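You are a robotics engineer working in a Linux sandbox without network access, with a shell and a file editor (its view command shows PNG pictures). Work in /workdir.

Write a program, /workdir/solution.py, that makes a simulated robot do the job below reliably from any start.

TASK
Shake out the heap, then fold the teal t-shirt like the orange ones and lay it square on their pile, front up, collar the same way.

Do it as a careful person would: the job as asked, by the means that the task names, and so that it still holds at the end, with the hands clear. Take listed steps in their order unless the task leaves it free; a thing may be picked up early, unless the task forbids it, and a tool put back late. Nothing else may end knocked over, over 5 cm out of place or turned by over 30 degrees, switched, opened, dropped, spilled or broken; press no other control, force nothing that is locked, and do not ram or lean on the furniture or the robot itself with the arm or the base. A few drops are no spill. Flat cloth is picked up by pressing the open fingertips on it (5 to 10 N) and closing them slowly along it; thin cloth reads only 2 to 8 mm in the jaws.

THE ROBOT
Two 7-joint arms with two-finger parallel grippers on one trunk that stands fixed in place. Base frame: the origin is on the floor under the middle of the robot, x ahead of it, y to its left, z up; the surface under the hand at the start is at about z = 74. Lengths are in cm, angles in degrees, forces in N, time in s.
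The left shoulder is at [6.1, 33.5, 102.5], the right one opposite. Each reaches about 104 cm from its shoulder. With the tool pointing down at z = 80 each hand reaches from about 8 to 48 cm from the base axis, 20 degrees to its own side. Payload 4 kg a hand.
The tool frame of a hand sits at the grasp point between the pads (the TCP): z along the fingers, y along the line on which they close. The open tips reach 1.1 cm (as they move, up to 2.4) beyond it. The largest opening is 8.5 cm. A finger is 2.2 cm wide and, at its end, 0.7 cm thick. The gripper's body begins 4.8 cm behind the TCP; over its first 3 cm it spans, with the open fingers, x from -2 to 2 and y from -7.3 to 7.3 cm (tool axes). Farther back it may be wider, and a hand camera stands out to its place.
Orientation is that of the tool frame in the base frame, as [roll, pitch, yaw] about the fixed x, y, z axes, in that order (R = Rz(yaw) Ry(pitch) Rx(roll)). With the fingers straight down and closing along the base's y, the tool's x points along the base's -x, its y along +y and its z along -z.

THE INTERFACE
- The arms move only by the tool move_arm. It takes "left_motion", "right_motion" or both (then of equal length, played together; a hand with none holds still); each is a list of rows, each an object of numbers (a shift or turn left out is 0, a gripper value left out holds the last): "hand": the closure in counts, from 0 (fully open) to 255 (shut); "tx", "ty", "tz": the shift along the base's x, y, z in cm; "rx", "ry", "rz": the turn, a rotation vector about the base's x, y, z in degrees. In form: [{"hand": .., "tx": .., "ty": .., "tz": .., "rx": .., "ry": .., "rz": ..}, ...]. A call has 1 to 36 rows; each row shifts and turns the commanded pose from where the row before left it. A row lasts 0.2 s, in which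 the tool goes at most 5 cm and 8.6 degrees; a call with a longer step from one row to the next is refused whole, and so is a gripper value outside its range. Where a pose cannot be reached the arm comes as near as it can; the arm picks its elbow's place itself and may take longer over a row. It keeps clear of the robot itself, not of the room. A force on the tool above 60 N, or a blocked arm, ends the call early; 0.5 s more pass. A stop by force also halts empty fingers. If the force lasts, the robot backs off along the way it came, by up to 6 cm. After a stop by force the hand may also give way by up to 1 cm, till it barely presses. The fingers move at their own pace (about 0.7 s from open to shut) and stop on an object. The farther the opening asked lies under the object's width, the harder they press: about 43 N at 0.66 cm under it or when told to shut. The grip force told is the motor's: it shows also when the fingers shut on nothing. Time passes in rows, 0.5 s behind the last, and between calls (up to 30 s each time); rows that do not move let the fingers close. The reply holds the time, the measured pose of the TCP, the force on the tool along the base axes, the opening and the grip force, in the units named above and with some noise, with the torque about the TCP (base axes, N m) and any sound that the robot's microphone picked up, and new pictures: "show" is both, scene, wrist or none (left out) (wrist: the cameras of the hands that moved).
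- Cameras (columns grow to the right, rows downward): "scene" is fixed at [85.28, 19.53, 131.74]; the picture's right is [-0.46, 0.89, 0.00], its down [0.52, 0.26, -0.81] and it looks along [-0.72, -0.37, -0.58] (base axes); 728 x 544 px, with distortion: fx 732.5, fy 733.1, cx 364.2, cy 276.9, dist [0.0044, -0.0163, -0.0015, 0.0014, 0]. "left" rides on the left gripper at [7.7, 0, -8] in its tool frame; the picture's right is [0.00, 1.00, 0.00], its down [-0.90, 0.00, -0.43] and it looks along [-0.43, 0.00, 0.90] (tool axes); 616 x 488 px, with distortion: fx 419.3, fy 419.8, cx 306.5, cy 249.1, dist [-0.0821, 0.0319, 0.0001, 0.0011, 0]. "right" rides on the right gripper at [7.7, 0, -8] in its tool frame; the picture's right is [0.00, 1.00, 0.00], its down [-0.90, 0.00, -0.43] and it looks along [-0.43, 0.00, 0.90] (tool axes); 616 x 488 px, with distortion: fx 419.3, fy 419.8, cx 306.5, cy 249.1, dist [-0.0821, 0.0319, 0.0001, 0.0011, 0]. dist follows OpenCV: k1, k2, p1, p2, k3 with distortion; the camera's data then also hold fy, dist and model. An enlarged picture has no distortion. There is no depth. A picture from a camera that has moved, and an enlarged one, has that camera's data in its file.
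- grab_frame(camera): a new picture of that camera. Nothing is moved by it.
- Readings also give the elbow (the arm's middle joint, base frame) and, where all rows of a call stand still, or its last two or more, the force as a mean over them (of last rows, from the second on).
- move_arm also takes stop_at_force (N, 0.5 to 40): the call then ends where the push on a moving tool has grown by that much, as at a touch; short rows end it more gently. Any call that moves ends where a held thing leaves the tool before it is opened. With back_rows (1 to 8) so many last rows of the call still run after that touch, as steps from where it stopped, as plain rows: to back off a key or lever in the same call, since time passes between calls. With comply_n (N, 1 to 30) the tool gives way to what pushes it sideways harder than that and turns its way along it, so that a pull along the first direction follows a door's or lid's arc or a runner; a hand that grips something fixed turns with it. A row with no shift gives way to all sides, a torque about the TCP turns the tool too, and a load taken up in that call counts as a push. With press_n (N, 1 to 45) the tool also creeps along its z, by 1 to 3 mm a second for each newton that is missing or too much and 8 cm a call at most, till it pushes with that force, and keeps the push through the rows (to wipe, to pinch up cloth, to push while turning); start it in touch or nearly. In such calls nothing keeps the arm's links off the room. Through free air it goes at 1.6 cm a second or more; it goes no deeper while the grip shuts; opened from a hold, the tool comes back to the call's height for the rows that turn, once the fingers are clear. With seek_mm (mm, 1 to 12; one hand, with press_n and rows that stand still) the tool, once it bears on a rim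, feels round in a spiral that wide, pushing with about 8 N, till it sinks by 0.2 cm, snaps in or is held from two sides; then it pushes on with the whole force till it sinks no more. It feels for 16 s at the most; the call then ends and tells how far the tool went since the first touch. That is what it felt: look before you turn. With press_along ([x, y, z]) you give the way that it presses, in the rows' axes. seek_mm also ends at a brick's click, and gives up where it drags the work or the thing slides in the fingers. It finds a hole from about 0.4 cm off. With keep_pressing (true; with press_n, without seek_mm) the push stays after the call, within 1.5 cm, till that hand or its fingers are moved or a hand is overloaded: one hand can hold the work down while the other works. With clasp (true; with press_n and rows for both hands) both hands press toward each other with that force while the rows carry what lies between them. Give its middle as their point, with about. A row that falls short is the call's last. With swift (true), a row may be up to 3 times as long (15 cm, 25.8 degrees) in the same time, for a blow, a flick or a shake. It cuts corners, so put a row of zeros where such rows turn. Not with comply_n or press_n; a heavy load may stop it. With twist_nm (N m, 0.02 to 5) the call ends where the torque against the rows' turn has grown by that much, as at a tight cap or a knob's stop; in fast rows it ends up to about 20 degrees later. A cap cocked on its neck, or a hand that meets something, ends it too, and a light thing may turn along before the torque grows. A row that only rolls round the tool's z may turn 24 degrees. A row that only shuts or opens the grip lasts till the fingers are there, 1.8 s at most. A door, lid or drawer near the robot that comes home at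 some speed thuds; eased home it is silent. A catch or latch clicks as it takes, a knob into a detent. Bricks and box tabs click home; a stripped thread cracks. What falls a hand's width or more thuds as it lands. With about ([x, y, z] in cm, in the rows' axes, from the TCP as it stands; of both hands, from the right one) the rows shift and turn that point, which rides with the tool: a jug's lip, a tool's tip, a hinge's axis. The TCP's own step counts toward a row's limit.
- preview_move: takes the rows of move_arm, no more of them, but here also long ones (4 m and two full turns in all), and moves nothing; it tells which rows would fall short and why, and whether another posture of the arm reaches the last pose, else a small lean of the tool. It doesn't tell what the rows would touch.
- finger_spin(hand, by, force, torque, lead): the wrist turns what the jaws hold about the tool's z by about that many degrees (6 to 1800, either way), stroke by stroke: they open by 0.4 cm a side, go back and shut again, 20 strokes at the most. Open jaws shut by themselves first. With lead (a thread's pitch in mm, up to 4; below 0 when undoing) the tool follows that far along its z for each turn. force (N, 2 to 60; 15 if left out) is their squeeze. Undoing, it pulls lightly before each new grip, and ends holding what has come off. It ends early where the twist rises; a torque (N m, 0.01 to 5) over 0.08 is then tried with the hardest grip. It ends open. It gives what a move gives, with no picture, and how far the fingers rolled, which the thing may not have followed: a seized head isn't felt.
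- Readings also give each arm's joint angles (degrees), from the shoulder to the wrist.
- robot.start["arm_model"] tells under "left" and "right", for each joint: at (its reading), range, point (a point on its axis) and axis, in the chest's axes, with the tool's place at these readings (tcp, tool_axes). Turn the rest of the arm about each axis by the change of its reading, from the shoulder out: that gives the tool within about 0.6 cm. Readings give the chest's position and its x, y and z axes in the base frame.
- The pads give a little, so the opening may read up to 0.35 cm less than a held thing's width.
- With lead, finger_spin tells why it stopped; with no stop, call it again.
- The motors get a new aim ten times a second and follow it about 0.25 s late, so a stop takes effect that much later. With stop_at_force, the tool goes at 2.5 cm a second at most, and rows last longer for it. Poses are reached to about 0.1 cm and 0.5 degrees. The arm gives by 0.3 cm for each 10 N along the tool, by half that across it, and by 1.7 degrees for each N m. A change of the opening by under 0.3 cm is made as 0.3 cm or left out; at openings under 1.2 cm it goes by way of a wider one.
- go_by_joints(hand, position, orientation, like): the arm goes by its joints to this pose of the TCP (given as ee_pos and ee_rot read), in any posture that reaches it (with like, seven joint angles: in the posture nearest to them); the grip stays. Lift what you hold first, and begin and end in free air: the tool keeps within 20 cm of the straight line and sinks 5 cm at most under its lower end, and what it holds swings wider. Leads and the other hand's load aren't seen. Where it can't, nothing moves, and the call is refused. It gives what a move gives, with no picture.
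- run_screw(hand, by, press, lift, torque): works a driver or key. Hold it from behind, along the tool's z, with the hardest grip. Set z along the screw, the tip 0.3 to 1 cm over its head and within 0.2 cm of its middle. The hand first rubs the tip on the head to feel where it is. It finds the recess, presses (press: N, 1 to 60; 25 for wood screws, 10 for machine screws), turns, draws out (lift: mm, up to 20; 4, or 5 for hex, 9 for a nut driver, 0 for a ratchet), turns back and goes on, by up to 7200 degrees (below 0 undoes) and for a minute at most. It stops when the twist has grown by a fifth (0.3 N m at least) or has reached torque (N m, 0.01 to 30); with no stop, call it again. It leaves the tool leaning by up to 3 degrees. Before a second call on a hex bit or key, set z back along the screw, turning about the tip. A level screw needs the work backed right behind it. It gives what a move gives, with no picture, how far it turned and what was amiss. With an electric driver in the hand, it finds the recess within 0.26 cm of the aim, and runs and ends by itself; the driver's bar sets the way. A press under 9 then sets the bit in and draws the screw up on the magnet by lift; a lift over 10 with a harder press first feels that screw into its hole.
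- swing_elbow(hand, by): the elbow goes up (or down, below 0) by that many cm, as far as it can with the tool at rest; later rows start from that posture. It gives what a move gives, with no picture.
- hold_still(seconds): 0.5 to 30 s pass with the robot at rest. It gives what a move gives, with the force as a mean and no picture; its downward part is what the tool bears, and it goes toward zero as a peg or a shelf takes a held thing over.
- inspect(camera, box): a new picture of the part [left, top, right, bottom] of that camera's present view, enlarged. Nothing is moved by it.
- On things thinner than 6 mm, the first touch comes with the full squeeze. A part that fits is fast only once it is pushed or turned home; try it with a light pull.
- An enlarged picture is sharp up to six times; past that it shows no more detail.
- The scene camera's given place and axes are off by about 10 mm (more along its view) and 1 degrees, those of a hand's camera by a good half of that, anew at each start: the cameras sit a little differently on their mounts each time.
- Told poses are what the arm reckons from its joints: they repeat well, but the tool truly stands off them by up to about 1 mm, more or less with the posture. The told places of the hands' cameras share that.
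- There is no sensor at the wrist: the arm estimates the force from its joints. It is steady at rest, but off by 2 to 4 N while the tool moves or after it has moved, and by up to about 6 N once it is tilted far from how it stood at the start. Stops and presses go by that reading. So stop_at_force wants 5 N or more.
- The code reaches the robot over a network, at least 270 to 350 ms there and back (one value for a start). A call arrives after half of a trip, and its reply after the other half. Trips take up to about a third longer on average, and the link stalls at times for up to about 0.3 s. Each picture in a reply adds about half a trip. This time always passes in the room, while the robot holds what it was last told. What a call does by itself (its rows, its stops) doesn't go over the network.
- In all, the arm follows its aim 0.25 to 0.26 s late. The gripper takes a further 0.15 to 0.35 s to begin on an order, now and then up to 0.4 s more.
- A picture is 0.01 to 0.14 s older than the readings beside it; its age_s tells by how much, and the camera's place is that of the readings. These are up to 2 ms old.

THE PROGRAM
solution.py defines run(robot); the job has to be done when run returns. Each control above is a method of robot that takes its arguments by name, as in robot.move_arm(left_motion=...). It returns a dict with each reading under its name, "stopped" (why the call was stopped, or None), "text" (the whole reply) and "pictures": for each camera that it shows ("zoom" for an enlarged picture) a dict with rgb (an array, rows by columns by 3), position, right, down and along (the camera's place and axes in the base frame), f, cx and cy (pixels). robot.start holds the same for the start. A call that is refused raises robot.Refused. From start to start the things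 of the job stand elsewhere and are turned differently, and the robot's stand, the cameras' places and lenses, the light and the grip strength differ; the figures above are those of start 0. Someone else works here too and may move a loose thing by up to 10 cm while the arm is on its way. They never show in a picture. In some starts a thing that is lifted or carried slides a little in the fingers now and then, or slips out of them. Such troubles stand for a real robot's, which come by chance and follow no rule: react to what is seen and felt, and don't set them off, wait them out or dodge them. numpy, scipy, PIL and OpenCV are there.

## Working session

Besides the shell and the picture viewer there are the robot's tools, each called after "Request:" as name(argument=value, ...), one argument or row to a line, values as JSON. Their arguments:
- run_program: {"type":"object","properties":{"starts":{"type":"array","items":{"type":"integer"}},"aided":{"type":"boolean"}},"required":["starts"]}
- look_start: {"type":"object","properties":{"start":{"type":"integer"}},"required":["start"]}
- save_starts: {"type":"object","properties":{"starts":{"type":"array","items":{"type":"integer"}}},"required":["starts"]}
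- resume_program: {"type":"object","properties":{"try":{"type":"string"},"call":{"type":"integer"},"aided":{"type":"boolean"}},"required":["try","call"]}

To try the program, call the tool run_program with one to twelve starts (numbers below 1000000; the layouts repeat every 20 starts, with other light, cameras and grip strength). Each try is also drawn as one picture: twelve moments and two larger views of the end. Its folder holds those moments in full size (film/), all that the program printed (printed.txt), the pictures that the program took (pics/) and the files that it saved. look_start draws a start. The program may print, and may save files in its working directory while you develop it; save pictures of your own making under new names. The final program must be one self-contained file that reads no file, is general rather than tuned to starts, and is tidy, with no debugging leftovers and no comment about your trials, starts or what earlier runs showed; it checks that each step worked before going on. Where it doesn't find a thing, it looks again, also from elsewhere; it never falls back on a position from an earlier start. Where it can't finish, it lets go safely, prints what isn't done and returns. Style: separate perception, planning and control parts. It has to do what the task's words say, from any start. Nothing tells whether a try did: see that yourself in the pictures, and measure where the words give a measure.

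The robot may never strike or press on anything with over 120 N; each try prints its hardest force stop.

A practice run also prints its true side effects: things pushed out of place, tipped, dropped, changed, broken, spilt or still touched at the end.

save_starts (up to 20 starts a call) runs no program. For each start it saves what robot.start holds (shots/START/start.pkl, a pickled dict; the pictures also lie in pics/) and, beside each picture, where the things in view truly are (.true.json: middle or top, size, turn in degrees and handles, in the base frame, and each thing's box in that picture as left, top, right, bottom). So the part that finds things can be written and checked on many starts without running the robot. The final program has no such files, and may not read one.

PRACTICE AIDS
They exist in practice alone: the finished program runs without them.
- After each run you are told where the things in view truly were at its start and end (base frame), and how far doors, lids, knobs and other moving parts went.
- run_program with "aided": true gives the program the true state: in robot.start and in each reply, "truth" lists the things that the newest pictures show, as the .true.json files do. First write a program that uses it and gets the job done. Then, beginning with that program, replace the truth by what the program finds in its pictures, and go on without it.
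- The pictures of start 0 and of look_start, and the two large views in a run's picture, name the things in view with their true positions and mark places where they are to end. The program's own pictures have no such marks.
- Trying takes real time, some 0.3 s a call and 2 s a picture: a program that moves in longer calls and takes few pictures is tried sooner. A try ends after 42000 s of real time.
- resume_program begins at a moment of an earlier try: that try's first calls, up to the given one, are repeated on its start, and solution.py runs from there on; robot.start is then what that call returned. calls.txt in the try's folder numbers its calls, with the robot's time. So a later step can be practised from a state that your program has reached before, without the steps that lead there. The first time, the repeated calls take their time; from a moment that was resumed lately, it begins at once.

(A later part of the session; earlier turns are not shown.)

```bash
cd /workdir && cat src/c_arms.py src/d_handlings.py
```

```text
# ----------------------------------------------------------------------------
# Planning: from fingertip tracks to poses of the hands
# ----------------------------------------------------------------------------
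# A waypoint is (x, y, fingertip height, heading of the closing line, wished lean x and y).
# A pose is (x, y, z of the TCP, yaw of the hand's camera, lean x and y); the lean is
# the angle by which the fingers point along x and y instead of straight down.

SHOULDERS = {side: np.array([6.0, 33.5 * OUTWARD[side], 102.5]) for side in SIDES}
UPPER_ARM, FOREARM, HAND, FINGERTIP = 42.1, 31.4, 31.0, 2.3
LIMB_RADIUS = 4.7
FULLY_OPEN, RELEASE_OPENING = 8.5, 3.0
WRIST_ROLL = (-160.0, 153.0)
LEAN_CHANGES = np.array(list(product(np.arange(-70, 71, 2.0), repeat=2)))

LOOK_POSES = {side: np.array([47, 15 * OUTWARD[side], 126, 0, 25, 0.0]) for side in SIDES}
REST_POSES = {side: np.array([44, 31 * OUTWARD[side], 124, 0, 20, 0.0]) for side in SIDES}


def waypoint(xy, height, across, lean=(0, 0)):
    return np.array([*xy, height, across, *lean], float)


def tilting(lean):
    lean = np.asarray(lean)
    return Rotation.from_rotvec(np.stack([lean[..., 1], -lean[..., 0], 0 * lean[..., 0]], axis=-1), degrees=True)


def rotation_of(pose):
    return tilting(pose[4:]) * Rotation.from_euler("xz", [180, pose[3]], degrees=True)


def pose_of(position, angles, yaw_near):
    """The pose for a TCP reading, with its yaw taken nearest to yaw_near."""
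    rotation = Rotation.from_euler("xyz", angles, degrees=True)
    fingers = rotation.apply([0, 0, 1])
    lean = np.degrees(np.arccos(np.clip(-fingers[2], -1, 1))) * unit(fingers[:2])
    yaw = heading((tilting(lean).inv() * rotation).apply([1, 0, 0]))
    return np.array([*position, yaw_near + wrap(yaw - yaw_near), *lean])


def arm_shape(side, tcp, fingers):
    """Wrist and raised elbow, both from the shoulder, for a TCP and the way its fingers point."""
    wrist = tcp - HAND * fingers - SHOULDERS[side]
    span, toward = np.linalg.norm(wrist, axis=-1, keepdims=True), unit(wrist)
    along = (span ** 2 + UPPER_ARM ** 2 - FOREARM ** 2) / (2 * span)
    raised = unit([0, 0, 1] - toward * toward[..., 2:])
    return wrist, along * toward + np.sqrt(np.maximum(UPPER_ARM ** 2 - along ** 2, 0)) * raised


def reaching(side, point, pinching):
    """The pose for a waypoint that leans as little more than wished as the arm needs, or None.

    A pinch leans about its closing line if it can, so that both fingertips touch.
    """
    leans = point[4:] + LEAN_CHANGES
    fingers = tilting(leans).apply([0, 0, -1])
    tcp = np.array([*point[:2], TABLE_Z + point[2]]) - FINGERTIP * fingers
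    wrist, elbow = arm_shape(side, tcp, fingers)
    span = np.linalg.norm(wrist, axis=1)
    bend = np.degrees(np.arccos(np.clip(np.sum(unit(wrist - elbow) * fingers, axis=1), -1, 1)))
    cost = np.sum(LEAN_CHANGES ** 2, axis=1) + 8 * pinching * (LEAN_CHANGES @ direction(point[3])) ** 2
    cost[(span > 71) | (span < 27) | (bend > 104) | (np.linalg.norm(leans, axis=1) > 70)] = np.inf
    best = cost.argmin()
    return np.array([*tcp[best], point[3], *leans[best]]) if np.isfinite(cost[best]) else None


class Arm:
    """An arm's chain of joints. It follows the tool by the least change of their angles."""

    def __init__(self, start, side):
        model, chest = start["arm_model"][side], np.array(start["chest axes"], float)
        self.zero = np.array(model["at"])
        self.pivots, self.axes = model["point"] @ chest + start["chest position"], unit(model["axis"] @ chest)
        self.tcp = model["tcp"] @ chest + start["chest position"]
        self.tool = Rotation.from_matrix((model["tool_axes"] @ chest).T).as_matrix()

    def placed(self, angles):
        """The TCP, the tool's rotation, and the joints' pivots and axes at these angles."""
        turn, shift, pivots, axes = np.eye(3), np.zeros(3), [], []
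        steps = Rotation.from_rotvec(self.axes * (angles - self.zero)[:, None], degrees=True).as_matrix()
        for pivot, axis, step in zip(self.pivots, self.axes, steps):
            pivots.append(turn @ pivot + shift)
            axes.append(turn @ axis)
            turn = turn @ step
            shift = pivots[-1] - turn @ pivot
        return turn @ self.tcp + shift, Rotation.from_matrix(turn @ self.tool), np.array(pivots), np.array(axes)

    def limb(self, angles, poses):
        """Points from the elbow to the gripper, as the tool goes through closely spaced poses."""
        angles, points = np.array(angles, float), []
        for pose in np.repeat(poses, 2, axis=0):
            tcp, tool, pivots, axes = self.placed(angles)
            error = np.r_[pose[:3] - tcp, HAND * (rotation_of(pose) * tool.inv()).as_rotvec()]
            jacobian = np.hstack([np.cross(axes, tcp - pivots), HAND * axes])
            angles += np.degrees(jacobian @ np.linalg.solve(jacobian.T @ jacobian + 4 * np.eye(6), error))
            points.append([*np.linspace(pivots[3], pivots[5], 8), *np.linspace(pivots[5], tcp, 8)[1:5]])
        return np.array(points[1::2])


def arms_keep_clear(left, right, wall):
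    """Whether two limbs keep off each other, and the right one off the wall."""
    return distance(left[:, :, None], right[:, None]).min() > 2 * LIMB_RADIUS and right[..., 1].min() > wall + LIMB_RADIUS + 1


def gripper_balls(pose, opening):
    """Balls (x, y, height above the table, radius) that cover a gripper and its camera."""
    finger = [[0, opening / 2 + 0.1, 1.4, 0.9], [0, opening / 2 + 1.0, -1.8, 1.3],
              [0, 3.9 + 0.2 * opening, -6.0, 1.7], [7.7, 3.3, -8.5, 2.2]]
    balls = np.array([*finger, *(np.array(finger) * [1, -1, 1, 1]), [7.7, 0, -8.5, 2.2], [0, 0, -11, 4.2]])
    return np.column_stack([pose[:3] + rotation_of(pose).apply(balls[:, :3]) - [0, 0, TABLE_Z], balls[:, 3]])


def passage(start, end):
    """Steps from one pair of poses to another, on which the hands go round each other."""
    end = {**start, **end}
    middle = {side: (start[side] + end[side]) / 2 for side in SIDES}
    apart = (middle["left"] - middle["right"])[:2]
    spacing = max(distance(poses["left"][:2], poses["right"][:2]) for poses in (start, end))
    widening = max(0.0, spacing + 4 - np.linalg.norm(apart)) / 2 if spacing < 45 else 0.0
    for side in SIDES:
        middle[side][:2] += OUTWARD[side] * widening * unit(apart)
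    return [middle, end]


@dataclass
class Handling:
    """One piece of work on the cloth: a track of waypoints for each hand that takes part.

    A track begins where the hand pinches. The hand opens before the last two waypoints.
    """
    name: str
    tracks: np.ndarray
    opening: float
    thickness: float = 0.4      # of the cloth at the pinch, at most
    twist: float = 10.0         # by which a hand may turn less than its track
    hanging: int = 0            # the waypoint at which the cloth is to hang free for a moment
    shake: bool = False
    onto: tuple = ()            # things that the cloth lies on or is to be laid on

    def deeper(self, depth):
        """The same with the pinches so much farther inside the cloth."""
        tracks = self.tracks.copy()
        tracks[:, :2, :2] -= depth * direction(tracks[:, 0, 3]).T[:, None]
        return replace(self, tracks=tracks)


@dataclass
class Plan:
    """A handling with a hand and its poses chosen for each track."""
    handling: Handling
    poses: dict

    def steps(self, start, stop=None):
        return [{side: poses[index] for side, poses in self.poses.items()}
                for index in range(self.handling.tracks.shape[1])[start:stop]]

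    def above(self, height):
        """The poses so high over the pinch."""
        return {side: poses[0] + [0, 0, height, 0, 0, 0] for side, poses in self.poses.items()}

    @property
    def approach(self):
        return passage(LOOK_POSES, {**REST_POSES, **self.above(13)})

    @property
    def route(self):
        """Both hands' poses from the looking poses through the work and back."""
        work = [{**REST_POSES, **step} for step in self.steps(0)]
        return [LOOK_POSES, *self.approach, *work, *passage(work[-1], LOOK_POSES)]


def keeps_clear(poses, handling, room):
    """Whether a gripper keeps off the things on the table, and pinches over the table."""
    openings = [0.5] * (len(poses) - 4) + [RELEASE_OPENING] * 3
    way = [(poses[0] + [0, 0, height, 0, 0, 0], handling.opening) for height in (0, 3, 6)]
    for start, end, opening in zip(poses, poses[1:], openings):
        way += [(pose, opening) for pose in np.linspace(start, end, 4)[1:] if pose[2] < TABLE_Z + 16]
    balls = np.array([gripper_balls(pose, opening) for pose, opening in way])
    return room.clearance(balls, handling.onto).min() > 0.3 and balls[0, [0, 4], 0].min() > room.table_edge + 0.4


def keeps_apart(plan):
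    """Whether the grippers and their cameras keep off each other all the way."""
    route = plan.route
    for start, end in zip(route, route[1:]):
        for share in np.arange(1, 6) / 5:
            left, right = (gripper_balls(start[side] + share * (end[side] - start[side]), plan.handling.opening)
                           for side in SIDES)
            if (distance(left[:, None, :3], right[:, :3]) - left[:, None, 3] - right[:, 3]).min() < 1.5:
                return False
    return True


def arms_gap(plan):
    """How near a forearm comes to the other arm, if both elbows are raised."""
    if len(plan.poses) < 2:
        return np.inf
    limbs = []
    for side, poses in plan.poses.items():
        poses = np.vstack([poses, plan.above(13)[side]])
        fingers = tilting(poses[:, 4:]).apply([0, 0, -1])
        wrist, elbow = arm_shape(side, poses[:, :3], fingers)
        limbs.append(SHOULDERS[side] + np.array([*np.linspace(elbow, wrist, 6), wrist + 8 * fingers, wrist + 16 * fingers]))
    return distance(limbs[0][:, None], limbs[1]).min()


def track_poses(side, track, handling, room):
    """Cost and poses of each way round in which a hand can follow a track freely.

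    A hand whose camera is in the way may tip that camera up.
    """
    for camera, tipping in product((-90, 90), (0, 20)):
        tipped = track + [[0, 0, 0, 0, *(tipping * direction(across + camera))] for across in track[:, 3]]
        poses = [reaching(side, point, index == 0) for index, point in enumerate(tipped)]
        if any(pose is None for pose in poses) or abs(poses[0][4:] @ direction(track[0, 3])) > 12:
            continue
        poses = np.array(poses)
        bearings = np.array([heading(pose[:3] - SHOULDERS[side]) for pose in poses])
        wished_roll = OUTWARD[side] * (track[:, 3] + camera - bearings)
        wished_roll -= 360 * round((wished_roll.min() + wished_roll.max()) / 720)
        wrist_roll = np.clip(wished_roll, *WRIST_ROLL)
        poses[:, 3] = bearings + OUTWARD[side] * wrist_roll
        twist = np.abs(wished_roll - wrist_roll).max()
        if twist <= handling.twist and keeps_clear(poses, handling, room):
            leaning = np.abs(poses[:, 4:] - track[:, 4:]).max(axis=0).sum()
            crossing = max(0.0, -(OUTWARD[side] * poses[:, 1]).min())
            yield np.abs(wrist_roll).max() / 10 + twist + leaning + crossing, poses


def plans_for(handling, room):
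    """The ways in which the hands can do a handling without meeting anything, easiest first."""
    found = []
    for sides in permutations(SIDES, len(handling.tracks)):
        if len(sides) == 2:
            apart = unit((handling.tracks[0] - handling.tracks[1])[:, :2]) * OUTWARD[sides[0]]
            if apart[:, 1].min() < -0.45:
                continue
        choices = [list(track_poses(side, track, handling, room)) for side, track in zip(sides, handling.tracks)]
        for choice in product(*choices):
            costs, poses = zip(*choice)
            plan = Plan(handling, dict(zip(sides, poses)))
            found.append((sum(costs) + 6 * max(0.0, 16 - arms_gap(plan)), plan))
    return filter(keeps_apart, (plan for _, plan in sorted(found, key=lambda item: item[0])))


# ----------------------------------------------------------------------------
# Planning: what the fingertips do with the cloth
# ----------------------------------------------------------------------------

@dataclass
class Bite:
    """How open jaws stand on an edge: their opening, and how far the outer finger is outside it."""
    opening: float
    outside: float

    @property
    def depth(self):
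        return self.opening - self.outside

    def at(self, edge, outward):
        return waypoint(edge - (self.opening / 2 - self.outside) * direction(outward), 0.0, outward)


THIN_BITE, THICK_BITE = Bite(3.6, 0.2), Bite(4.8, 0.6)
HANG_HEIGHT = 60.0
FOLDED_HEIGHT = 2.0
FLAP_SLACK = (4.0, 2.2)     # by which the fingertips stop short of the mirrored cuff and seam
HEM_SLACK = 2.0             # the same for the hem


def letting_go(track, way, sweep):
    """A track with the waypoints on which the opened hand sweeps the edge flat along way, and rises."""
    return [*track, *(track[-1] + [*(sweep * way), rise, 0, 0, 0] for rise in (0.2, 12))]


def footprint(outline, pinches):
    """Balls that cover a cloth's outline and the grippers at its (edge, outward) pinches."""
    balls = [[*point, 1.6, 0.0] for point in resample(outline, 2.5)[0]]
    for edge, outward in pinches:
        pose = np.array([*THIN_BITE.at(np.array(edge), outward)[:2], TABLE_Z + FINGERTIP, outward + 90, 0, 0])
        balls += list(gripper_balls(pose, THIN_BITE.opening)[[0, 1, 2, 4, 5, 6]])
    return np.array(balls)


def roomiest(room, balls, angles):
    """The frame near the robot in which a footprint keeps clearest of everything."""
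    places = np.array(list(product(np.arange(0, 13.0), np.arange(-36, 12.0))))
    best, place = -np.inf, None
    for angle in angles:
        turned = Frame(np.zeros(2), angle).to_world(balls[:, :2])
        origins = places + [room.table_edge + 3.5 - turned[:, 0].min(), 0]
        laid = np.dstack([origins[:, None] + turned, np.broadcast_to(balls[:, 2:], (len(origins), len(balls), 2))])
        crowding = np.log(np.exp(-room.clearance(laid) / 1.5).sum(axis=1) + 0.1)
        score = -1.5 * crowding - 0.25 * np.abs(room.table_edge + places[:, 0] - 24)
        if score.max() > best:
            best, place = score.max(), Frame(origins[score.argmax()], angle)
    return place


def folding_place(room):
    """Where the open shirt is to lie, collar toward the robot, with room to fold it."""
    pinches = [(mirrored(spot, flank), 90 * flank) for spot in (CUFF, SEAM_END) for flank in FLANKS]
    return roomiest(room, footprint(SHIRT_OUTLINE, pinches), np.arange(-12, 21, 4.0))


def turning_place(room):
    """Where the shirt can lie crosswise, halfway through a turn that is too far for one go."""
    outline = np.clip(SHIRT_OUTLINE, [0, -19], [36, 19])
    return roomiest(room, footprint(outline, [(on_top_edge(15 * flank), 180) for flank in FLANKS]), (80, 90, 100))


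def draping(depth):
    """Distance still to go and height, as cloth that hangs so deep is laid down on the table."""
    return [(depth + 2, depth + 8), (depth + 0.5, depth), (depth - 8, depth - 4.5), (8, 11.5), (2, 3.5), (0, 1.0)]


HANGING = 4     # the waypoint of a lay at which the cloth hangs free


def lay_tracks(pinches, centre, turn, way, profile, slack):
    """Tracks that lift two pinched points, turn them together and lay the cloth along way."""
    pinches = np.array(pinches)
    start = pinches[:, :2].mean(axis=0)
    spread = pinches[:, :2] - start
    spread -= slack / 2 * unit(spread)
    hanging, top, first = centre - profile[0][0] * way, profile[0][1], pinches[0, 2] + 7
    course = [(start + share * (hanging - start), share * turn, first + rise * (top - first))
              for share, rise in ((0, 0), (0.3, 0.55), (0.65, 0.9))]
    course += [(centre - ahead * way, turn, height) for ahead, height in profile]
    return [[pinch] + [waypoint(Frame(place, angle).to_world(offset), height, pinch[3] + angle)
                       for place, angle, height in course] for pinch, offset in zip(pinches, spread)]


def hang_and_trail(room, tips, thickness, onto=()):
    """Hang the cloth from a tip, shake it and trail it on the table, so that its lowest tip lies free."""
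    length, bite = 52.0, THIN_BITE if thickness < 1 else THICK_BITE
    trail = np.array([[0, 1], [25, 8], [length + 3, 5], [length + 3, -5], [25, -8], [0, -1]])
    place = roomiest(room, footprint(trail, [((0, 0), 180), ((length, 0), 0)]), (30, 40, 50))
    way = -direction(place.angle)
    for tip, outward in tips:
        pinch = bite.at(tip, outward)
        across = outward + wrap(heading(way) - outward, 90)
        track = [pinch, pinch + [0, 0, 14 + thickness, 0, 0, 0], waypoint(place.origin - 38 * way, HANG_HEIGHT, across)]
        track += [waypoint(place.origin - ahead * way, height, across)
                  for ahead, height in ((length + 3, length - 4), (9, 14), (2, 2.0))]
        yield Handling("shake out", np.array([letting_go(track, way, 1.5)]), bite.opening, thickness,
                       twist=40.0, hanging=2, shake=True, onto=onto)


def stretch_and_lay(room, ends):
    """Lift two far ends, shake the cloth between them and lay it toward the robot."""
    half, depth = distance(ends[0][0], ends[1][0]) / 2, 29.0
    shape = np.array([[0, half], [16, half - 3], [depth, 10], [depth, -10], [16, 3 - half], [0, -half]])
    later = [(mirrored(spot, flank), 45 * flank) for spot in ((9, 26), (30, 4)) for flank in FLANKS]
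    place = roomiest(room, footprint(shape, [((0, half), 90), ((0, -half), -90), *later]), (-20, -10, 0, 10, 20))
    pinches = [THIN_BITE.at(tip, outward) for tip, outward in ends]
    turn = wrap(place.angle + 90 - heading(pinches[0] - pinches[1]), 90)
    profile = [(depth + 3, depth + 18)] + draping(depth)[1:]
    tracks = lay_tracks(pinches, place.origin, turn, -direction(place.angle), profile, slack=THIN_BITE.opening)
    tracks = [letting_go(track, direction(track[-1][3]), 1.5) for track in tracks]
    yield Handling("stretch", np.array(tracks), THIN_BITE.opening, 1.0, twist=40.0, hanging=HANGING, shake=True)


def lay_open(hold, place, flip):
    """Lift the shirt by a hold and lay it open at a place, turned over or not."""
    pinches = [THIN_BITE.at(edge, hold.outward) for edge in hold.edges]
    spots = hold.spots * [1, -1 if flip else 1] - [hold.sense * THIN_BITE.depth, 0]
    ends, way = place.to_world(spots), hold.sense * direction(place.angle)
    turn = wrap(heading(ends[1] - ends[0]) - heading(hold.edges[1] - hold.edges[0]))
    depth = SHIRT_LENGTH / 2 + abs(spots[:, 0].mean() - SHIRT_LENGTH / 2)
    tracks = lay_tracks(pinches, ends.mean(axis=0), turn, way, draping(depth), slack=0.8)
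    return Handling("lay open", np.array([letting_go(track, way, 1.5) for track in tracks]), THIN_BITE.opening,
                    twist=20.0, hanging=HANGING)


def fold_track(pinch, end, level, lean, sweep):
    """The arc on which a pinched edge is turned over to a point, so high above the table."""
    middle, arm = (pinch[:2] + end) / 2, (pinch[:2] - end) / 2
    top = max(0.7 * np.linalg.norm(arm), level + 0.8)
    track = [pinch, waypoint(pinch[:2], 0.8, pinch[3])]
    for angle in (45, 90, 135, 180):
        along, up = direction(angle)
        height = top * up if angle < 100 else level + (top - level) * up
        track.append(waypoint(middle + along * arm, height, pinch[3], lean * min(angle / 135, 1) * unit(arm)))
    return letting_go(track, -unit(arm), sweep)


def fold_flank(frame, edges, flank, half_width, inset=0.0):
    """Turn one flank, sleeve and all, over onto the shirt's back. The sleeve may be taken inside its edge."""
    tracks = []
    for (down, sideways), slack, inside in zip(frame.to_local(edges), FLAP_SLACK, (inset, 0.0)):
        out = flank * sideways - inside
        pinch = THIN_BITE.at(frame.to_world([down, flank * out]), frame.angle + 90 * flank)
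        tracks.append(fold_track(pinch, frame.to_world([down, flank * (2 * half_width - out + slack)]), 1.9, 15.0, 3.0))
    return Handling("fold a flank", np.array(tracks), THIN_BITE.opening)


def fold_in_half(cloth, strip):
    """Turn the hem over onto the shoulders."""
    landing = 2 * FOLDED_SIZE[0] - strip.length + HEM_SLACK
    for half_spacing in (7.0, 7.6):
        spots = np.array([[strip.length, flank * half_spacing] for flank in FLANKS])
        edges = edge_points(cloth, strip.frame, spots, 0, 3.0)
        if edges is not None:
            tracks = [fold_track(THICK_BITE.at(edge, strip.frame.angle), strip.frame.to_world([landing, sideways]), 2.4, 0, 3.5)
                      for edge, sideways in zip(edges, spots[:, 1])]
            yield Handling("fold in half", np.array(tracks), THICK_BITE.opening, 0.9)


def carry_to_pile(cloth, packet, pile):
    """Lift the face-down packet by its fold and drape it face up on the pile, collar end first."""
    way, depth, level = -direction(pile.frame.angle), packet.size[0] - THICK_BITE.depth, pile.height
    centre = pile.frame.origin + (packet.size[0] / 2 - THICK_BITE.depth) * way
    profile = [(ahead, level + height) for ahead, height in
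               ((depth + 4, depth + 7), (depth + 2, depth + 0.5), (depth - 5, depth - 3), (2, 4.2), (0, 2.0))]
    for half_spacing in (7.0, 7.6):
        spots = [[-packet.size[0] / 2, flank * half_spacing] for flank in FLANKS]
        edges = edge_points(cloth, packet.frame, spots, 180, 3.0)
        if edges is not None:
            pinches = [THICK_BITE.at(edge, packet.frame.angle + 180) for edge in edges]
            tracks = lay_tracks(pinches, centre, wrap(pile.frame.angle + 180 - packet.frame.angle), way, profile, slack=0.0)
            yield Handling("carry to the pile", np.array([letting_go(track, way, 3.5) for track in tracks]),
                           THICK_BITE.opening, 1.0, hanging=HANGING, onto=("orange",))
```

```bash
cd /workdir && cat src/e_control.py src/f_task.py; cat dev/tail.py
```

```text
# ----------------------------------------------------------------------------
# Control
# ----------------------------------------------------------------------------

BRISK, STEADY, SLOW = 4.8, 3.2, 1.3     # cm a row
ROWS_A_CALL = 36
PINCH_FORCE = 7.0
EMPTY_JAWS = 0.08
LOOK_POSTURE = [27, 5, -7, 67, 14, 86, -32]     # from here the wrists can roll far both ways


class Interrupted(Exception):
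    """A move was stopped or fell short."""


class Missed(Interrupted):
    """A pinch caught nothing, or the cloth slipped out of it."""


def closure(opening):
    return round(255 * (1 - opening / FULLY_OPEN))


class Hands:
    """Moves both arms through poses and tells when that went wrong."""

    def __init__(self, robot):
        self.robot, self.state = robot, robot.start
        self.yaws = {side: 0.0 for side in SIDES}
        self.arms = {side: Arm(robot.start, side) for side in SIDES}

    def poses(self):
        return {side: pose_of(self.state[side + "_ee_pos"], self.state[side + "_ee_rot"], self.yaws[side])
                for side in SIDES}

    def take_posture(self, poses):
        """Go by the joints to poses, with the arms that are far from the looking posture."""
        for side, pose in poses.items():
            if np.abs(np.array(self.state[side + "_joint angles"]) - LOOK_POSTURE).max() > 7:
                angles = rotation_of(pose).as_euler("xyz", degrees=True)
                self.state = self.robot.go_by_joints(hand=side, position=pose[:3].tolist(), orientation=angles.tolist(),
                                                     like=LOOK_POSTURE)

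    def _course(self, legs, turn_a_row):
        """The poses of both hands after each row, for (step, cm a row) legs; the present ones first."""
        course = [self.poses()]
        for step, pace in legs:
            start, end = course[-1], {**course[-1], **step}
            changes = np.array([end[side] - start[side] for side in SIDES])
            count = max(1, np.linalg.norm(changes[:, :3], axis=1).max() / pace,
                        np.linalg.norm(changes[:, 3:], axis=1).max() / turn_a_row)
            for share in np.linspace(0, 1, int(np.ceil(count)) + 1)[1:]:
                course.append({side: start[side] + share * change for side, change in zip(SIDES, changes)})
        return course

    @staticmethod
    def _rows(course, side):
        rows = []
        for start, end in zip(course, course[1:]):
            turn = (rotation_of(end[side]) * rotation_of(start[side]).inv()).as_rotvec(degrees=True)
            rows.append(dict(zip(("tx", "ty", "tz", "rx", "ry", "rz"), map(float, [*(end[side] - start[side])[:3], *turn]))))
        return rows

    def _play(self, rows, **options):
        self.state = self.robot.move_arm(**{side + "_motion": motion for side, motion in rows.items()}, **options)
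        if reason := self.state["stopped"]:
            raise Missed(reason) if "left the tool" in reason else Interrupted(reason)

    def _grip(self, sides, opening):
        self._play({side: [{"hand": closure(opening)}] for side in sides})

    def move(self, legs, opening=None, **options):
        """Go through (step, cm a row) legs, setting the jaws on the way, and check the arrival."""
        course = self._course(legs, 8.0)
        sides = [side for side in SIDES if any(side in step for step, _ in legs)]
        while len(course) > 1:
            part, course = course[:ROWS_A_CALL + 1], course[ROWS_A_CALL:]
            rows = {side: self._rows(part, side) for side in sides}
            if opening is not None:
                rows = {side: [dict(row, hand=closure(opening)) for row in motion] for side, motion in rows.items()}
            self.yaws = {side: (part[0][side][3] + part[-1][side][3]) / 2 for side in SIDES}
            self._play(rows, **(options if len(course) < 2 else {}))
            self.yaws = {side: part[-1][side][3] for side in SIDES}
            if max(distance(self.poses()[side][:3], part[-1][side][:3]) for side in sides) > 2.5:
                raise Interrupted("a hand fell short")

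    def pictures_from(self, poses):
        """Open the hands, go to poses and take the hand cameras' pictures at rest."""
        self.move([(step, BRISK) for step in [*passage(self.poses(), poses), poses]], FULLY_OPEN, show="wrist")
        return {side: self.state["pictures"][side] for side in poses}

    def can_do(self, plan, wall):
        """Whether the arms keep clear through a plan and back, and the robot's own preview lets them through."""
        course = self._course([(step, BRISK) for step in plan.route], 8.0)
        limbs = [self.arms[side].limb(self.state[side + "_joint angles"], [step[side] for step in course]) for side in SIDES]
        if not arms_keep_clear(*limbs, wall):
            return False
        course = self._course([(step, 100.0) for step in plan.route], 100.0)
        for part in (course, course[:-2]):
            try:
                reply = self.robot.preview_move(**{side + "_motion": self._rows(part, side) for side in SIDES})
                return "fall short" not in reply["text"]
            except self.robot.Refused:
                continue
        return False

    def _holding(self, side):
        return EMPTY_JAWS < self.state[side + "_gripper_width"] < RELEASE_OPENING - 0.5

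    def _touch_down(self, sides, depth):
        rows = [{"tz": -0.5}] * round(depth / 0.5 - 0.6)
        self.state = self.robot.move_arm(**{side + "_motion": rows for side in sides}, stop_at_force=PINCH_FORCE)

    def _pinch(self, plan):
        handling = plan.handling
        legs = [(step, BRISK) for step in plan.approach] + [(plan.above(handling.thickness + 0.3), SLOW)]
        self.move(legs, handling.opening)
        if handling.thickness > 1.0:
            self._touch_down(plan.poses, handling.thickness)
        self._play({side: [{}, {}, {"hand": 255}] for side in plan.poses}, press_n=PINCH_FORCE)
        if not all(map(self._holding, plan.poses)):
            raise Missed("a pinch caught nothing")

    def _carry(self, steps):
        low = [min(pose[2] for pose in step.values()) < TABLE_Z + 12 for step in steps]
        self.move([(step, STEADY if slow else BRISK) for step, slow in zip(steps, low)])

    def _shake(self, sides):
        self._play({side: [{"tz": -12}, {"tz": 12}] * 2 + [{}] for side in sides}, swift=True)

    def perform(self, plan):
        """Pinch, carry and let go as planned."""
        hanging = plan.handling.hanging
        self._pinch(plan)
        if hanging:
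            self._carry(plan.steps(1, hanging + 1))
        if plan.handling.shake:
            self._shake(plan.poses)
        self._carry(plan.steps(hanging + 1, -2))
        self._grip(plan.poses, RELEASE_OPENING)
        self.move(list(zip(plan.steps(-2), (SLOW, BRISK))))

    def put_back(self, plan):
        """After a mishap: bring cloth that is held in the air over the place that it came from."""
        lifted = [side for side, pose in self.poses().items() if self._holding(side) and pose[2] > TABLE_Z + 14]
        if lifted:
            with suppress(Interrupted):
                self.move([(step, STEADY) for step in passage(self.poses(), plan.above(13))])

    def let_go(self):
        """Open the jaws and rise clear of everything on the table."""
        for _ in range(3):
            with suppress(Interrupted):
                self._grip(SIDES, RELEASE_OPENING + 1.5)
                risen = {side: pose + [0, 0, max(0.0, TABLE_Z + 20 - pose[2]), 0, 0, 0] for side, pose in self.poses().items()}
                return self.move([(risen, STEADY)])


# ----------------------------------------------------------------------------
# The job
# ----------------------------------------------------------------------------

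MOST_HANDLINGS = 45
MOST_LAYS = 5
WIDEST_HOLD = 15.0
FIRST_VIEW = (47, 23, 122, 0, 25, 0)
CALIBRATION_VIEWS = [(48, 20, 106, -55, 6, -8), (52, 18, 108, 50, 0, 0), (48, 20, 116, -20, 38, -14)]
OTHER_VIEWS = [(42, 16, 120, 0, 12, 0), (48, 30, 122, 0, 25, 0), (58, 20, 118, 0, 35, 0)]


class GiveUp(Exception):
    """The job can't be finished."""


def both_hands(view):
    """The left hand's pose and its mirror image for the right hand."""
    return {side: np.array(view, float) * [1, sign, 1, sign, 1, sign] for side, sign in OUTWARD.items()}


class Job:
    """Looks, chooses the next handling, has it done and looks again."""

    def __init__(self, robot):
        self.hands = Hands(robot)
        self.shots = [(side, robot.start["pictures"][side]) for side in SIDES]
        self.mounts = dict.fromkeys(SIDES, np.zeros(6))
        self.room = Room()
        self.view = self.cloth = self.pile = None
        self.handlings = 0
        self.shirt_angle = self.folded_flank = 0

    # Looking

    def overhead(self, poses):
        try:
            pictures = self.hands.pictures_from(poses)
        except Interrupted:
            self.hands.let_go()
            pictures = self.hands.pictures_from(poses)
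        view = Overhead(remounted(picture, self.mounts[side]) for side, picture in pictures.items())
        self.room.update(view)
        return view

    def search(self, find, what):
        """Find something in the present view, or else from other places."""
        if self.view is None:
            self.view = self.overhead(LOOK_POSES)
            self.hands.take_posture(LOOK_POSES)
        others = iter(OTHER_VIEWS)
        while (found := find(self.view)) is None:
            other = next(others, None)
            if other is None:
                raise GiveUp(f"{what} is nowhere to be seen")
            self.view = self.overhead(both_hands(other))
        return found

    def look(self, height):
        self.cloth = self.search(lambda view: find_cloth(view, height), "the teal shirt")

    def view_of_pile(self, height=117):
        place = self.search(lambda view: self.room.things.get("orange"), "the orange pile").frame.origin
        return self.overhead({"left": np.array([max(place[0] - 3.5, 41), place[1], height, 0, 25, 0])})

    def look_at_pile(self):
        for height in (117, 121, 114):
            self.pile = find_pile(self.view_of_pile(height))
            if self.pile:
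                return
        raise GiveUp("the top of the orange pile can't be made out")

    def prepare(self):
        """Calibrate the cameras and survey the table."""
        self.hands.take_posture(both_hands(FIRST_VIEW))
        for views in (CALIBRATION_VIEWS, OTHER_VIEWS):
            for poses in [*map(both_hands, views), LOOK_POSES]:
                self.shots += self.hands.pictures_from(poses).items()
            mounts = calibrate_mounts(self.shots)
            if mounts:
                self.mounts = mounts
                break
        self.room.table_edge = self.search(find_table_edge, "the table's edge")
        self.view_of_pile()

    # Acting

    def plans(self, handlings):
        """The plans for the handlings that the arms can follow, in the handlings' order."""
        for handling in handlings:
            for plan in islice(plans_for(handling, self.room), 6):
                if self.hands.can_do(plan, self.room.wall):
                    yield plan

    def carry_out(self, plan):
        self.handlings += 1
        if self.handlings > MOST_HANDLINGS:
            raise GiveUp("too many steps went wrong")
        self.view = None
        try:
            self.hands.perform(plan)
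        except Interrupted as trouble:
            print(f"{plan.handling.name}: {trouble}")
            self.hands.put_back(plan)
            self.hands.let_go()
            raise

    def step(self, options, height):
        """Look and do one of the options that the look gives; whether one was done.

        After a miss the next pinch goes a little deeper in the cloth, after a stop another plan is taken.
        """
        misses = stops = 0
        while misses + stops < 3:
            self.look(height)
            plans = self.plans(handling.deeper(0.6 * misses) for handling in options())
            plan = next(islice(plans, stops, None), None)
            if plan is None:
                return False
            try:
                self.carry_out(plan)
                return True
            except Missed:
                misses += 1
            except Interrupted:
                stops += 1
        return False

    # The options at each step; there are none unless the step before has worked

    def hangs(self):
        tips = find_hem_corners(self.cloth) + find_tips(self.cloth)
        yield from hang_and_trail(self.room, tips, 0.7 if self.cloth.area > 550 else 3.0)
        middle = [(self.cloth.innermost, angle) for angle in (90, 45, 0, -45)]
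        yield from hang_and_trail(self.room, middle, PILE_HEIGHT + 5, onto=("orange", "warm"))

    def stretches(self):
        ends = find_ends(self.cloth)
        return stretch_and_lay(self.room, ends) if distance(ends[0][0], ends[1][0]) > 30 else []

    def face_up(self):
        return find_print(self.view, self.cloth, 0.4) is not None

    def open_lays(self):
        fit, place = ShirtFit.best(self.cloth), folding_place(self.room)
        shoulders, hem = fit.shoulder_hold(WIDEST_HOLD), fit.hem_hold()
        if shoulders:
            yield lay_open(shoulders, place, self.face_up())
            for flip in (self.face_up(), not self.face_up()):
                yield lay_open(shoulders, turning_place(self.room), flip)
        if hem:
            for flip in (self.face_up(), not self.face_up()):
                yield lay_open(hem, place, flip)

    def flank_folds(self, fit, flank, half_width):
        edges = fit.flank_edges(flank)
        if fit.body_is_flat and edges is not None:
            for inset in (0.0, 1.5, 3.0, 4.5):
                yield fold_flank(fit.frame, edges, flank, half_width, inset)

    def first_flank_folds(self):
        fit = ShirtFit.best(self.cloth)
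        self.shirt_angle = fit.frame.angle
        for self.folded_flank in FLANKS:
            yield from self.flank_folds(fit, self.folded_flank, FOLDED_SIZE[1] / 2)

    def second_flank_folds(self):
        fit = ShirtFit.best(self.cloth, self.folded_flank)
        edge = side_edge(self.cloth, fit.frame, self.folded_flank)
        if np.abs(edge - FOLDED_SIZE[1] / 2).max() < 2.0:
            yield from self.flank_folds(fit, -self.folded_flank, (FOLDED_SIZE[1] * 1.5 - np.median(edge)) / 2)

    def half_folds(self):
        strip = Strip.of(self.cloth, self.shirt_angle)
        self.shirt_angle = strip.frame.angle
        excess = strip.widths - FOLDED_SIZE[1]
        if excess.max() < 2.2 and excess[:5].min() > -2.2 and excess.min() > -4.5 and abs(strip.length - SHIRT_LENGTH) < 3:
            yield from fold_in_half(self.cloth, strip)

    def carries(self):
        packet = Box.around(self.cloth.outline, FOLDED_HEIGHT).headed(self.shirt_angle + 180)
        if np.abs(packet.size - FOLDED_SIZE).max() < 2.4:
            self.look_at_pile()
            yield from carry_to_pile(self.cloth, packet, self.pile)

    # The steps in their order

    def ready_to_fold(self, lays):
        self.look(0.4)
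        fit = ShirtFit.best(self.cloth)
        placed = abs(fit.frame.angle) < 35 and not self.face_up()
        return placed and fit.body_is_flat and fit.sleeve_reach() > (19.5 if lays < 3 else 16.5)

    def spread(self):
        """Shake the shirt out and lay it open; whether it then lies face down, ready to be folded."""
        if self.step(self.hangs, 1.0):
            self.step(self.stretches, 0.8)
        for lays in range(1, MOST_LAYS + 1):
            if not self.step(self.open_lays, 0.4):
                return False
            if self.ready_to_fold(lays):
                return True
        return False

    def fold(self):
        return (self.step(self.first_flank_folds, 0.4) and self.step(self.second_flank_folds, 0.5)
                and self.step(self.half_folds, 0.7))

    def stack(self):
        return self.step(self.carries, 1.2) and lies_square_on(self.pile, self.view_of_pile())

    def do(self):
        self.prepare()
        while True:
            before = self.handlings
            if self.spread() and self.fold() and self.stack():
                return
            if self.handlings == before:
                raise GiveUp("no part of the shirt can be reached")


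def run(robot):
    job = Job(robot)
    try:
        job.do()
    except (GiveUp, Interrupted, robot.Refused) as reason:
        job.hands.let_go()
        print(f"Not done: {reason}")


# ---- development only -------------------------------------------------------
import os, pickle, time
START = int(os.getcwd().split("start")[-1]) if "start" in os.getcwd() else 0
T0 = time.time(); LIMIT = [300.0]; ACTIVE = [0.0]; SEQ = [0]; FAILS = [0]; SCENE = [True]
def _teal(state):
    for t in state.get("truth", []) or []:
        if "teal" in t["name"]: return {k: t[k] for k in t if k not in ("name", "box")}
_play = Hands._play
def play(self, rows, **options):
    n = len(next(iter(rows.values())))
    held = any(self.state[a + "_gripper_width"] < 2.5 for a in SIDES)
    if SCENE[0] and held and "show" not in options and n > 2: options["show"] = "scene"
    try: _play(self, rows, **options)
    finally:
        s = self.state
        print(f"   t={s['time']} real={time.time()-T0:.0f} n={n} {options} {s['stopped']} |", *(f"{a[0]} {np.round(s[a+'_ee_pos'],1).tolist()} F{s[a+'_contact_force']} w{s[a+'_gripper_width']} g{s[a+'_grasp_force']} q7={s[a+'_joint angles'][6]} el{np.round(s[a+'_elbow']).astype(int).tolist()} |" for a in rows), flush=True)
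        if "short" in s["text"]: print("   TEXT", [x for x in s["text"].split("\n") if "short" in x])
Hands._play = play
_perform = Hands.perform
def perform(self, plan):
    if ACTIVE[0] > LIMIT[0]: raise GiveUp("dev time limit")
    if FAILS[0] >= 4: raise GiveUp("dev: failures in a row")
    print("DO", plan.handling.name, {a: (p[0].round(1).tolist(), p[-3].round(1).tolist()) for a, p in plan.poses.items()}, flush=True)
    self.last_plan = (plan.handling.name, plan.poses); t = self.state["time"]; FAILS[0] += 1
    try: _perform(self, plan); FAILS[0] = 0
    finally: ACTIVE[0] += self.state["time"] - t
Hands.perform = perform
_can = Hands.can_do
def can(self, plan, wall):
    ok = _can(self, plan, wall)
    if not ok: print("   preview refuses", plan.handling.name, {a: p[0].round().tolist() for a, p in plan.poses.items()})
    return ok
Hands.can_do = can
_overhead = Job.overhead
def overhead(self, poses):
    view = _overhead(self, poses); SEQ[0] += 1
    pickle.dump(dict(pictures=view.pictures, truth=self.hands.state.get("truth"), plan=getattr(self.hands, "last_plan", None), edge=self.room.table_edge, mounts=self.mounts,
                     things={k: (b.frame.origin, b.frame.angle, b.size, b.height) for k, b in self.room.things.items()}), open(f"look{SEQ[0]:02d}.pkl", "wb"))
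    print("LOOK", SEQ[0], "t", self.hands.state["time"], "active", round(ACTIVE[0]), _teal(self.hands.state), flush=True)
    return view
Job.overhead = overhead
_step = Job.step
def step(self, options, height):
    name = getattr(options, "__name__", "?")
    def told():
        try:
            if name in ("open_lays", "first_flank_folds", "second_flank_folds"):
                fit = ShirtFit.best(self.cloth, self.folded_flank if name[0] == "s" else 0)
                print(f"   fit sc{fit.score:.0f} at", fit.frame.origin.round(1), f"a{fit.frame.angle:.1f} body {np.mean(fit.gaps[ON_BODY & fit.unfolded] < 1.4):.2f} extra {self.cloth.area - fit.covered:.0f} up {self.face_up()}")
                if name[0] != "o": print("   edges", *(side_edge(self.cloth, fit.frame, f).round(1) for f in FLANKS))
            if name == "half_folds":
                st = Strip.of(self.cloth, self.shirt_angle); print("   strip", st.frame.origin.round(1), round(st.frame.angle, 1), f"len {st.length:.1f} off {st.collar_offset:.1f}", st.widths.round(1))
            if name == "carries":
                b = Box.around(self.cloth.outline).headed(self.shirt_angle + 180); print("   packet", b.frame.origin.round(1), round(b.frame.angle, 1), b.size.round(1), f"fill {self.cloth.area / b.size.prod():.2f}")
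        except Exception as e: print("   told failed", repr(e))
        return options()
    done = _step(self, told, height); print("STEP", name, done, flush=True)
    return done
Job.step = step
_run = run
def run(robot):
    try: _run(robot)
    finally: print(" " * 3000)
_lso = lies_square_on
def lies_square_on(pile, view):
    ok = _lso(pile, view); c = find_cloth(view, pile.height + 1.5); sh = c and folded_shirt(view, c, 6.3)
    if sh:
        P = pile.frame.to_local(c.outline)
        print("FINAL", ok, f"turn {wrap(sh.frame.angle - pile.frame.angle):.1f} size", sh.size.round(1), "over", (np.array([P.max(0), -P.min(0)]) - pile.size / 2).round(1).ravel(), f"fill {c.area / sh.size.prod():.2f}")
    else: print("FINAL", ok, "no print")
    return ok
```

```bash
cd /workdir && cat dev/flow.py dev/allflow.sh dev/sumry.sh dev/looks.py dev/t_fit.py dev/mkset.py dev/lib2.py dev/xbase.py dev/x1.py dev/xb.sh; ls; ls tries 2>/dev/null | tail
```

```text
"""Runs solution.py against the kinematic mock with a scripted cloth. usage: flow.py start variant [why]"""
import sys, os, glob, json
s=int(sys.argv[1]); V=int(sys.argv[2]); os.makedirs(f'/tmp/flow_start{s}',exist_ok=True); os.chdir(f'/tmp/flow_start{s}')
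exec(open('/workdir/dev/mock.py').read()); exec(compile(open('/workdir/solution.py').read(),'/workdir/solution.py','exec')); exec(open('/workdir/dev/layouts.py').read())
room,l=room_of(s); TEAL=(50,130,120); SUN=(235,200,60); rng=np.random.default_rng(s*10+V)
def disc(c,r=2.3): return c+r*np.array([direction(a) for a in range(0,360,30)])
S=dict(polys=[l['heap']+np.array([[10,0],[4,8],[-3,11],[-10,1],[-4,-9],[3,-11]])],sun=None,z=74.5,face=V%2,flanks=[])
def render(pic,m):
    P=[(l['board'].to_world(rectangle(29,22.5)),74.9,(200,160,110)),(l['pile'].to_world(rectangle(22.9,18.9)),78.5,(200,110,50)),(disc(l['pile'].to_world([-5,0])),78.6,SUN)]
    P+=[(p,S['z'],TEAL) for p in S['polys']]+([(disc(S['sun']),S['z'],SUN)] if S['sun'] is not None else [])
    return render_polys(pic,P)
calibrate_mounts=lambda shots:dict.fromkeys(SIDES,np.zeros(6)); find_table_edge=lambda v:room.table_edge; find_tub=lambda v:room.things['tub']
def through(a,b,A,B):
    fr=Frame(np.zeros(2),heading(B-A)-heading(np.array(b)-a)); return Frame((A+B)/2-fr.to_world((np.array(a)+b)/2),fr.angle)
_p=Hands.perform
def perf(self,plan):
    n0=len(self.robot.log); _p(self,plan); lg=np.array(self.robot.log[n0:]); h=plan.handling; e=h.tracks[:,-3,:2]; S['sun']=None
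    if h.name=='shake out': S['polys']=[Frame(e[0],heading(h.tracks[0,3,:2]-e[0])).to_world([[-2,0],[25,7],[49,0],[25,-7]])]
    elif h.name=='stretch':
        e=e[np.argsort(e[:,1])]; f=1 if V%4<2 else -1; A,B=(e[0],e[1]) if f==-1 else (e[1],e[0])
        fr=through([10.5,-24.7*f],[44,16.*f],A,B); Q=SHIRT_OUTLINE*[1,f]; S['polys']=[fr.to_world(np.array([*Q[:9],*Q[12:]]))]; S['fr']=fr
        if S['face'] and V>=4: S['sun']=fr.to_world([15,0])
    elif h.name=='lay open':
        way=unit(h.tracks[0,-3,:2]-h.tracks[0,-5,:2]); loc=S['fr'].to_local(h.tracks[:,0,:2]); hem=loc[0,0]>22
        t=np.sign(leftward(way if hem else -way)@(e[0]-e[1])); S['face']^=int(t!=np.sign(loc[0,1]))
        sp=loc*[1,t*np.sign(loc[0,1])]+[-1.7 if hem else 1.7,0]; fr=through(sp[0],sp[1],e[0],e[1])
        fr=S['fr']=Frame(fr.origin+rng.uniform(-1,1,2),fr.angle+rng.uniform(-3,3)); S['polys']=[fr.to_world(SHIRT_OUTLINE)]; S['flanks']=[]
        if S['face']: S['sun']=fr.to_world([15,0])
    elif h.name=='fold a flank':
        f=int(np.sign(S['fr'].to_local(h.tracks[0,0,:2])[1])); S['flanks'].append(f)
        fr=S['fr']=Frame(S['fr'].origin+S['fr'].axes[1]*f*0.7,S['fr'].angle); S['polys']=[fr.to_world(folded_outline(S['flanks']))]
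    elif h.name=='fold in half': S['polys']=[S['fr'].to_world(rectangle(22.5,19)+[11,0])]
    else: S['polys']=[l['pile'].to_world(rectangle(22.5,19))]; S['sun']=l['pile'].to_world([-5,0]); S['z']=80
    NAMES.append(h.name.split()[-1]+(f"@{S['fr'].angle:.0f}" if h.name=='lay open' else '')+(f" W{lg[:,0].min()-room.wall:.0f}" if lg[:,0].min()-room.wall<6 else '')+(f" A{lg[:,1].min():.0f}" if lg[:,1].min()<13 else ''))
NAMES=[]
Hands.perform=perf
def pv(self,left_motion=None,right_motion=None):
    assert len(left_motion)==len(right_motion)<=36
    for m in (left_motion,right_motion):
        d=sum(np.linalg.norm([r[k] for k in ('tx','ty','tz')]) for r in m); t=sum(np.linalg.norm([r[k] for k in ('rx','ry','rz')]) for r in m)
        if d>400 or t>720: print('   preview too long',round(d),round(t)); raise self.Refused()
    return {'text':'every row is in reach'}
Mock.preview_move=pv
exec(open("/workdir/dev/why.py").read())
if len(sys.argv)>3:
    _pf=plans_for
    def plans_for(h,r):
        o=list(_pf(h,r))
        if not o: print("  WHY",h.name); why(h,r)
        return o
MOST_HANDLINGS=10
MK=Mock(s,render); run(MK); np.save(f'/tmp/mocklog_{s}_{V}.npy',np.array(MK.log)); print('SUMMARY',s,V,NAMES)
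#!/bin/bash
# usage: allflow.sh "variants"
for s in $(seq 0 19); do for v in $1; do echo "$s $v"; done; done | OMP_NUM_THREADS=1 xargs -P 2 -L 1 sh -c 'python /workdir/dev/flow.py $0 $1 2>&1 | grep "SUMMARY\|SHORT\|Error\|Not done\|too long" | cut -c1-170 | awk "/SHORT/{n++; if(n>1) next} {print}"'
#!/bin/bash
# usage: sumry.sh RUN starts...
r=$1; shift
for s in "$@"; do echo "== $s"; grep -v '^ *$' /workdir/runs/${r}_start$s/printed.txt | grep -v "^   t=" | sed -e 's/^LOOK \([0-9]*\) t \([0-9.]*\) active \([0-9]*\).*lies_open.: \([0-9.]*\).*/#\1 t\2 o\4/' -e 's/^LOOK \([0-9]*\) t \([0-9.]*\).*/#\1 t\2/' -e 's/^DO \([a-z ]*\) {.*/DO \1/' -e 's/^STEP [a-z_]* True/ok/' -e 's/^   preview refuses.*/x/' | tr '\n' ' ' | sed 's/ #/\n#/g' | cut -c1-250; echo; done
"""usage: looks.py RUN start[:first-last] ... : overhead of each look with the plan that followed it"""
exec(open('/workdir/dev/lib2.py').read())
run=sys.argv[1]; ims=[]; K=float(__import__('os').environ.get('K',0.8)); COLS=int(__import__('os').environ.get('C',5))
for a in sys.argv[2:]:
    s,_,r=a.partition(':'); fs=natsort(glob.glob(f'/workdir/runs/{run}_start{s}/look*.pkl')); D=[L(f) for f in fs]
    lo,hi=(int(x) for x in r.split('-')) if r else (2,99)
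    for i,d in enumerate(D):
        if not lo<=i+1<=hi: continue
        im=rgbview(Overhead(d['pictures']))
        nx=D[i+1]['plan'] if i+1<len(D) else None
        if nx:
            for side,p in nx[1].items():
                u=direction(p[0,3]+90)*2.1; poly(im,[p[0,:2]-u,p[0,:2]+u],(255,0,255) if side=='left' else (255,255,0),closed=False)
        if d['plan']:
            for side,p in d['plan'][1].items(): cv2.circle(im,px(p[-3,:2]),3,(255,255,255),1)
        t=[t for t in d['truth'] or [] if 'teal' in t['name']]
        im=cv2.resize(crop(im,17,85,-36,36),None,fx=K,fy=K,interpolation=cv2.INTER_AREA)
        ims.append(label(im,f"s{s} #{i+1} {d['plan'][0] if d['plan'] else ''} {t[0].get('lies_open') if t else ''}"))
grid(ims,COLS)
"""usage: t_fit.py regex-on-"key after" : fits and holds over stored states"""
exec(open('/workdir/dev/lib2.py').read())
import os
def holds(fit): return [h for h in (fit.hem_hold(),fit.top_hold()) if h]
S=L('/workdir/dev/states.pkl'); ims=[]; K=float(os.environ.get('K',0.7))
for key,s in S.items():
    if not re.search(sys.argv[1],key+' '+s['after']): continue
    c=Patch.largest(painted(s['poly']),10); fit=ShirtFit.best(c); t=s['truth']
    err=distance(fit.frame.to_world([1.7,0]),np.array(t['neck'][:2])) if t else -1
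    im=cv2.imdecode(s['rgb'],1); poly(im,fit.frame.to_world(SHIRT_OUTLINE),(255,255,255))
    if t:
        cv2.circle(im,px(t['neck']),4,(255,0,0),-1)
        for i,p in enumerate(t['own_corners']): cv2.circle(im,px(p),4,(0,0,255) if i<2 else (255,150,0),-1)
    txt=''
    if 'holds' in globals():
        for k,h in enumerate(holds(fit)):
            txt+=f" {h.spots[:,1].round().tolist()}{'H' if h.sense>0 else 'T'}"
            for e in h.edges: poly(im,[e+direction(h.outward),e-4*direction(h.outward)],(255,0,255) if k==0 else (255,255,0),closed=False); cv2.circle(im,px(e),5,(255,0,255) if k==0 else (255,255,0),1)
    print(f"{key:12s} {s['after']:9s} area {c.area:4.0f} sc{fit.score:4.0f} a{fit.frame.angle:5.0f} neckerr{err:5.1f} extra {c.area-fit.covered:3.0f}{txt}")
    ims.append(label(cv2.resize(crop(im,14,82,-38,34),None,fx=K,fy=K,interpolation=cv2.INTER_AREA),f"{key} {fit.score:.0f}"))
grid(ims,int(os.environ.get('C',6)))
"""Collects the states after a stretch or a lay: dev/states.pkl"""
exec(open('/workdir/dev/lib2.py').read())
import os
out=L('/workdir/dev/states.pkl') if os.path.exists('/workdir/dev/states.pkl') else {}
for run in sys.argv[1:]:
  for f in natsort(glob.glob(f'/workdir/runs/{run}_start*/look*.pkl')):
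    key=run+'/'+':'.join(re.findall(r'start(\d+)/look(\d+)',f)[0])
    d=L(f)
    if key in out or not d['plan'] or len(d['pictures'])<2: continue
    v=Overhead(d['pictures']); c=find_cloth(v,0.4)
    if c is None: continue
    t=[t for t in d['truth'] or [] if 'teal' in t['name']]
    out[key]=dict(after=d['plan'][0],poly=c.outline,truth=t[0] if t else None,rgb=cv2.imencode('.jpg',rgbview(v))[1],sun=find_print(v,c,0.4),edge=d['edge'],things=d['things'])
pickle.dump(out,open('/workdir/dev/states.pkl','wb')); print(len(out))
import glob, json, pickle, time, re, sys
for _f in sorted(glob.glob('/workdir/src/[a-y]_*.py')): exec(compile(open(_f).read(),_f,'exec'))
def L(f): return pickle.load(open(f,'rb'))
def natsort(fs): return sorted(fs,key=lambda f:[int(x) if x.isdigit() else x for x in re.split(r'(\d+)',f)])
def px(p,k=1): return (int(round(k*(p[1]-MAP_ORIGIN[1])/CELL)),int(round(k*(p[0]-MAP_ORIGIN[0])/CELL)))
def grid(ims,cols,name='/workdir/dev/v.png'):
    ims=list(ims)
    while len(ims)%cols: ims.append(np.zeros_like(ims[0]))
    cv2.imwrite(name,np.vstack([np.hstack(ims[i:i+cols]) for i in range(0,len(ims),cols)])[:,:,::-1])
def rgbview(view,h=0.4):
    seen=view.seen(h).astype(np.float32); ims=[cv2.remap(p['rgb'],*m,cv2.INTER_LINEAR) for p,m in zip(view.pictures,view._maps[h])]
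    return (sum(i*s[...,None] for i,s in zip(ims,seen))/np.maximum(seen.sum(0),1)[...,None]).astype(np.uint8)
def poly(im,P,col,k=1,closed=True): cv2.polylines(im,[np.array([px(p,k) for p in P],np.int32)],closed,col,1)
def crop(im,x0=17,x1=82,y0=-32,y1=32,k=1):
    a,b=px((x0,y0),k),px((x1,y1),k); return im[a[1]:b[1],a[0]:b[0]].copy()
def label(im,t,y=13): cv2.putText(im,str(t),(3,y),0,0.45,(255,0,0),1); return im

# ---- resume harness ----
import glob, json
def xjob(robot, run, look, reuse=True):
    d = pickle.load(open(f"/workdir/runs/{run}_start{START}/look{look:02d}.pkl", "rb")); job = Job.__new__(Job)
    job.hands = Hands(robot); job.handlings = 0; job.mounts = d["mounts"]; job.shirt_angle = job.folded_flank = 0; job.pile = None
    job.room = Room(); job.room.table_edge = d["edge"]; job.room.things = {k: Box(Frame(o, a), s, h) for k, (o, a, s, h) in d["things"].items()}
    job.view = Overhead(d["pictures"]) if reuse else None; job.cloth = None
    pickle.dump(d, open("look00.pkl", "wb"))
    return job
def snap(job): job.hands.robot.grab_frame(camera="scene")
def side_view(job, xy, z=76.0):
    """right wrist camera looks obliquely at a spot"""
    job.hands.pictures_from({"right": np.array([xy[0] - 2, xy[1] - 22, z + 16, 90, 0, 62])})
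def experiment(robot):
    job = xjob(robot, "011", 1); job.shirt_angle = 4
    job.step(job.half_folds, 0.7) and job.stack()
    job.hands.pictures_from({"left": np.array([42, 10, 98, 60, 28, 48.0])})
    job.look(1.0)
#!/bin/bash
cd /workdir; cat src/[a-y]_*.py dev/tail.py dev/xbase.py $1 > solution.py; echo '
def run(robot):
    try: experiment(robot)
    finally: print(" " * 3000)' >> solution.py; python -m py_compile solution.py
__pycache__
dev
pics
runs
shots
solution.py
src
start0
```

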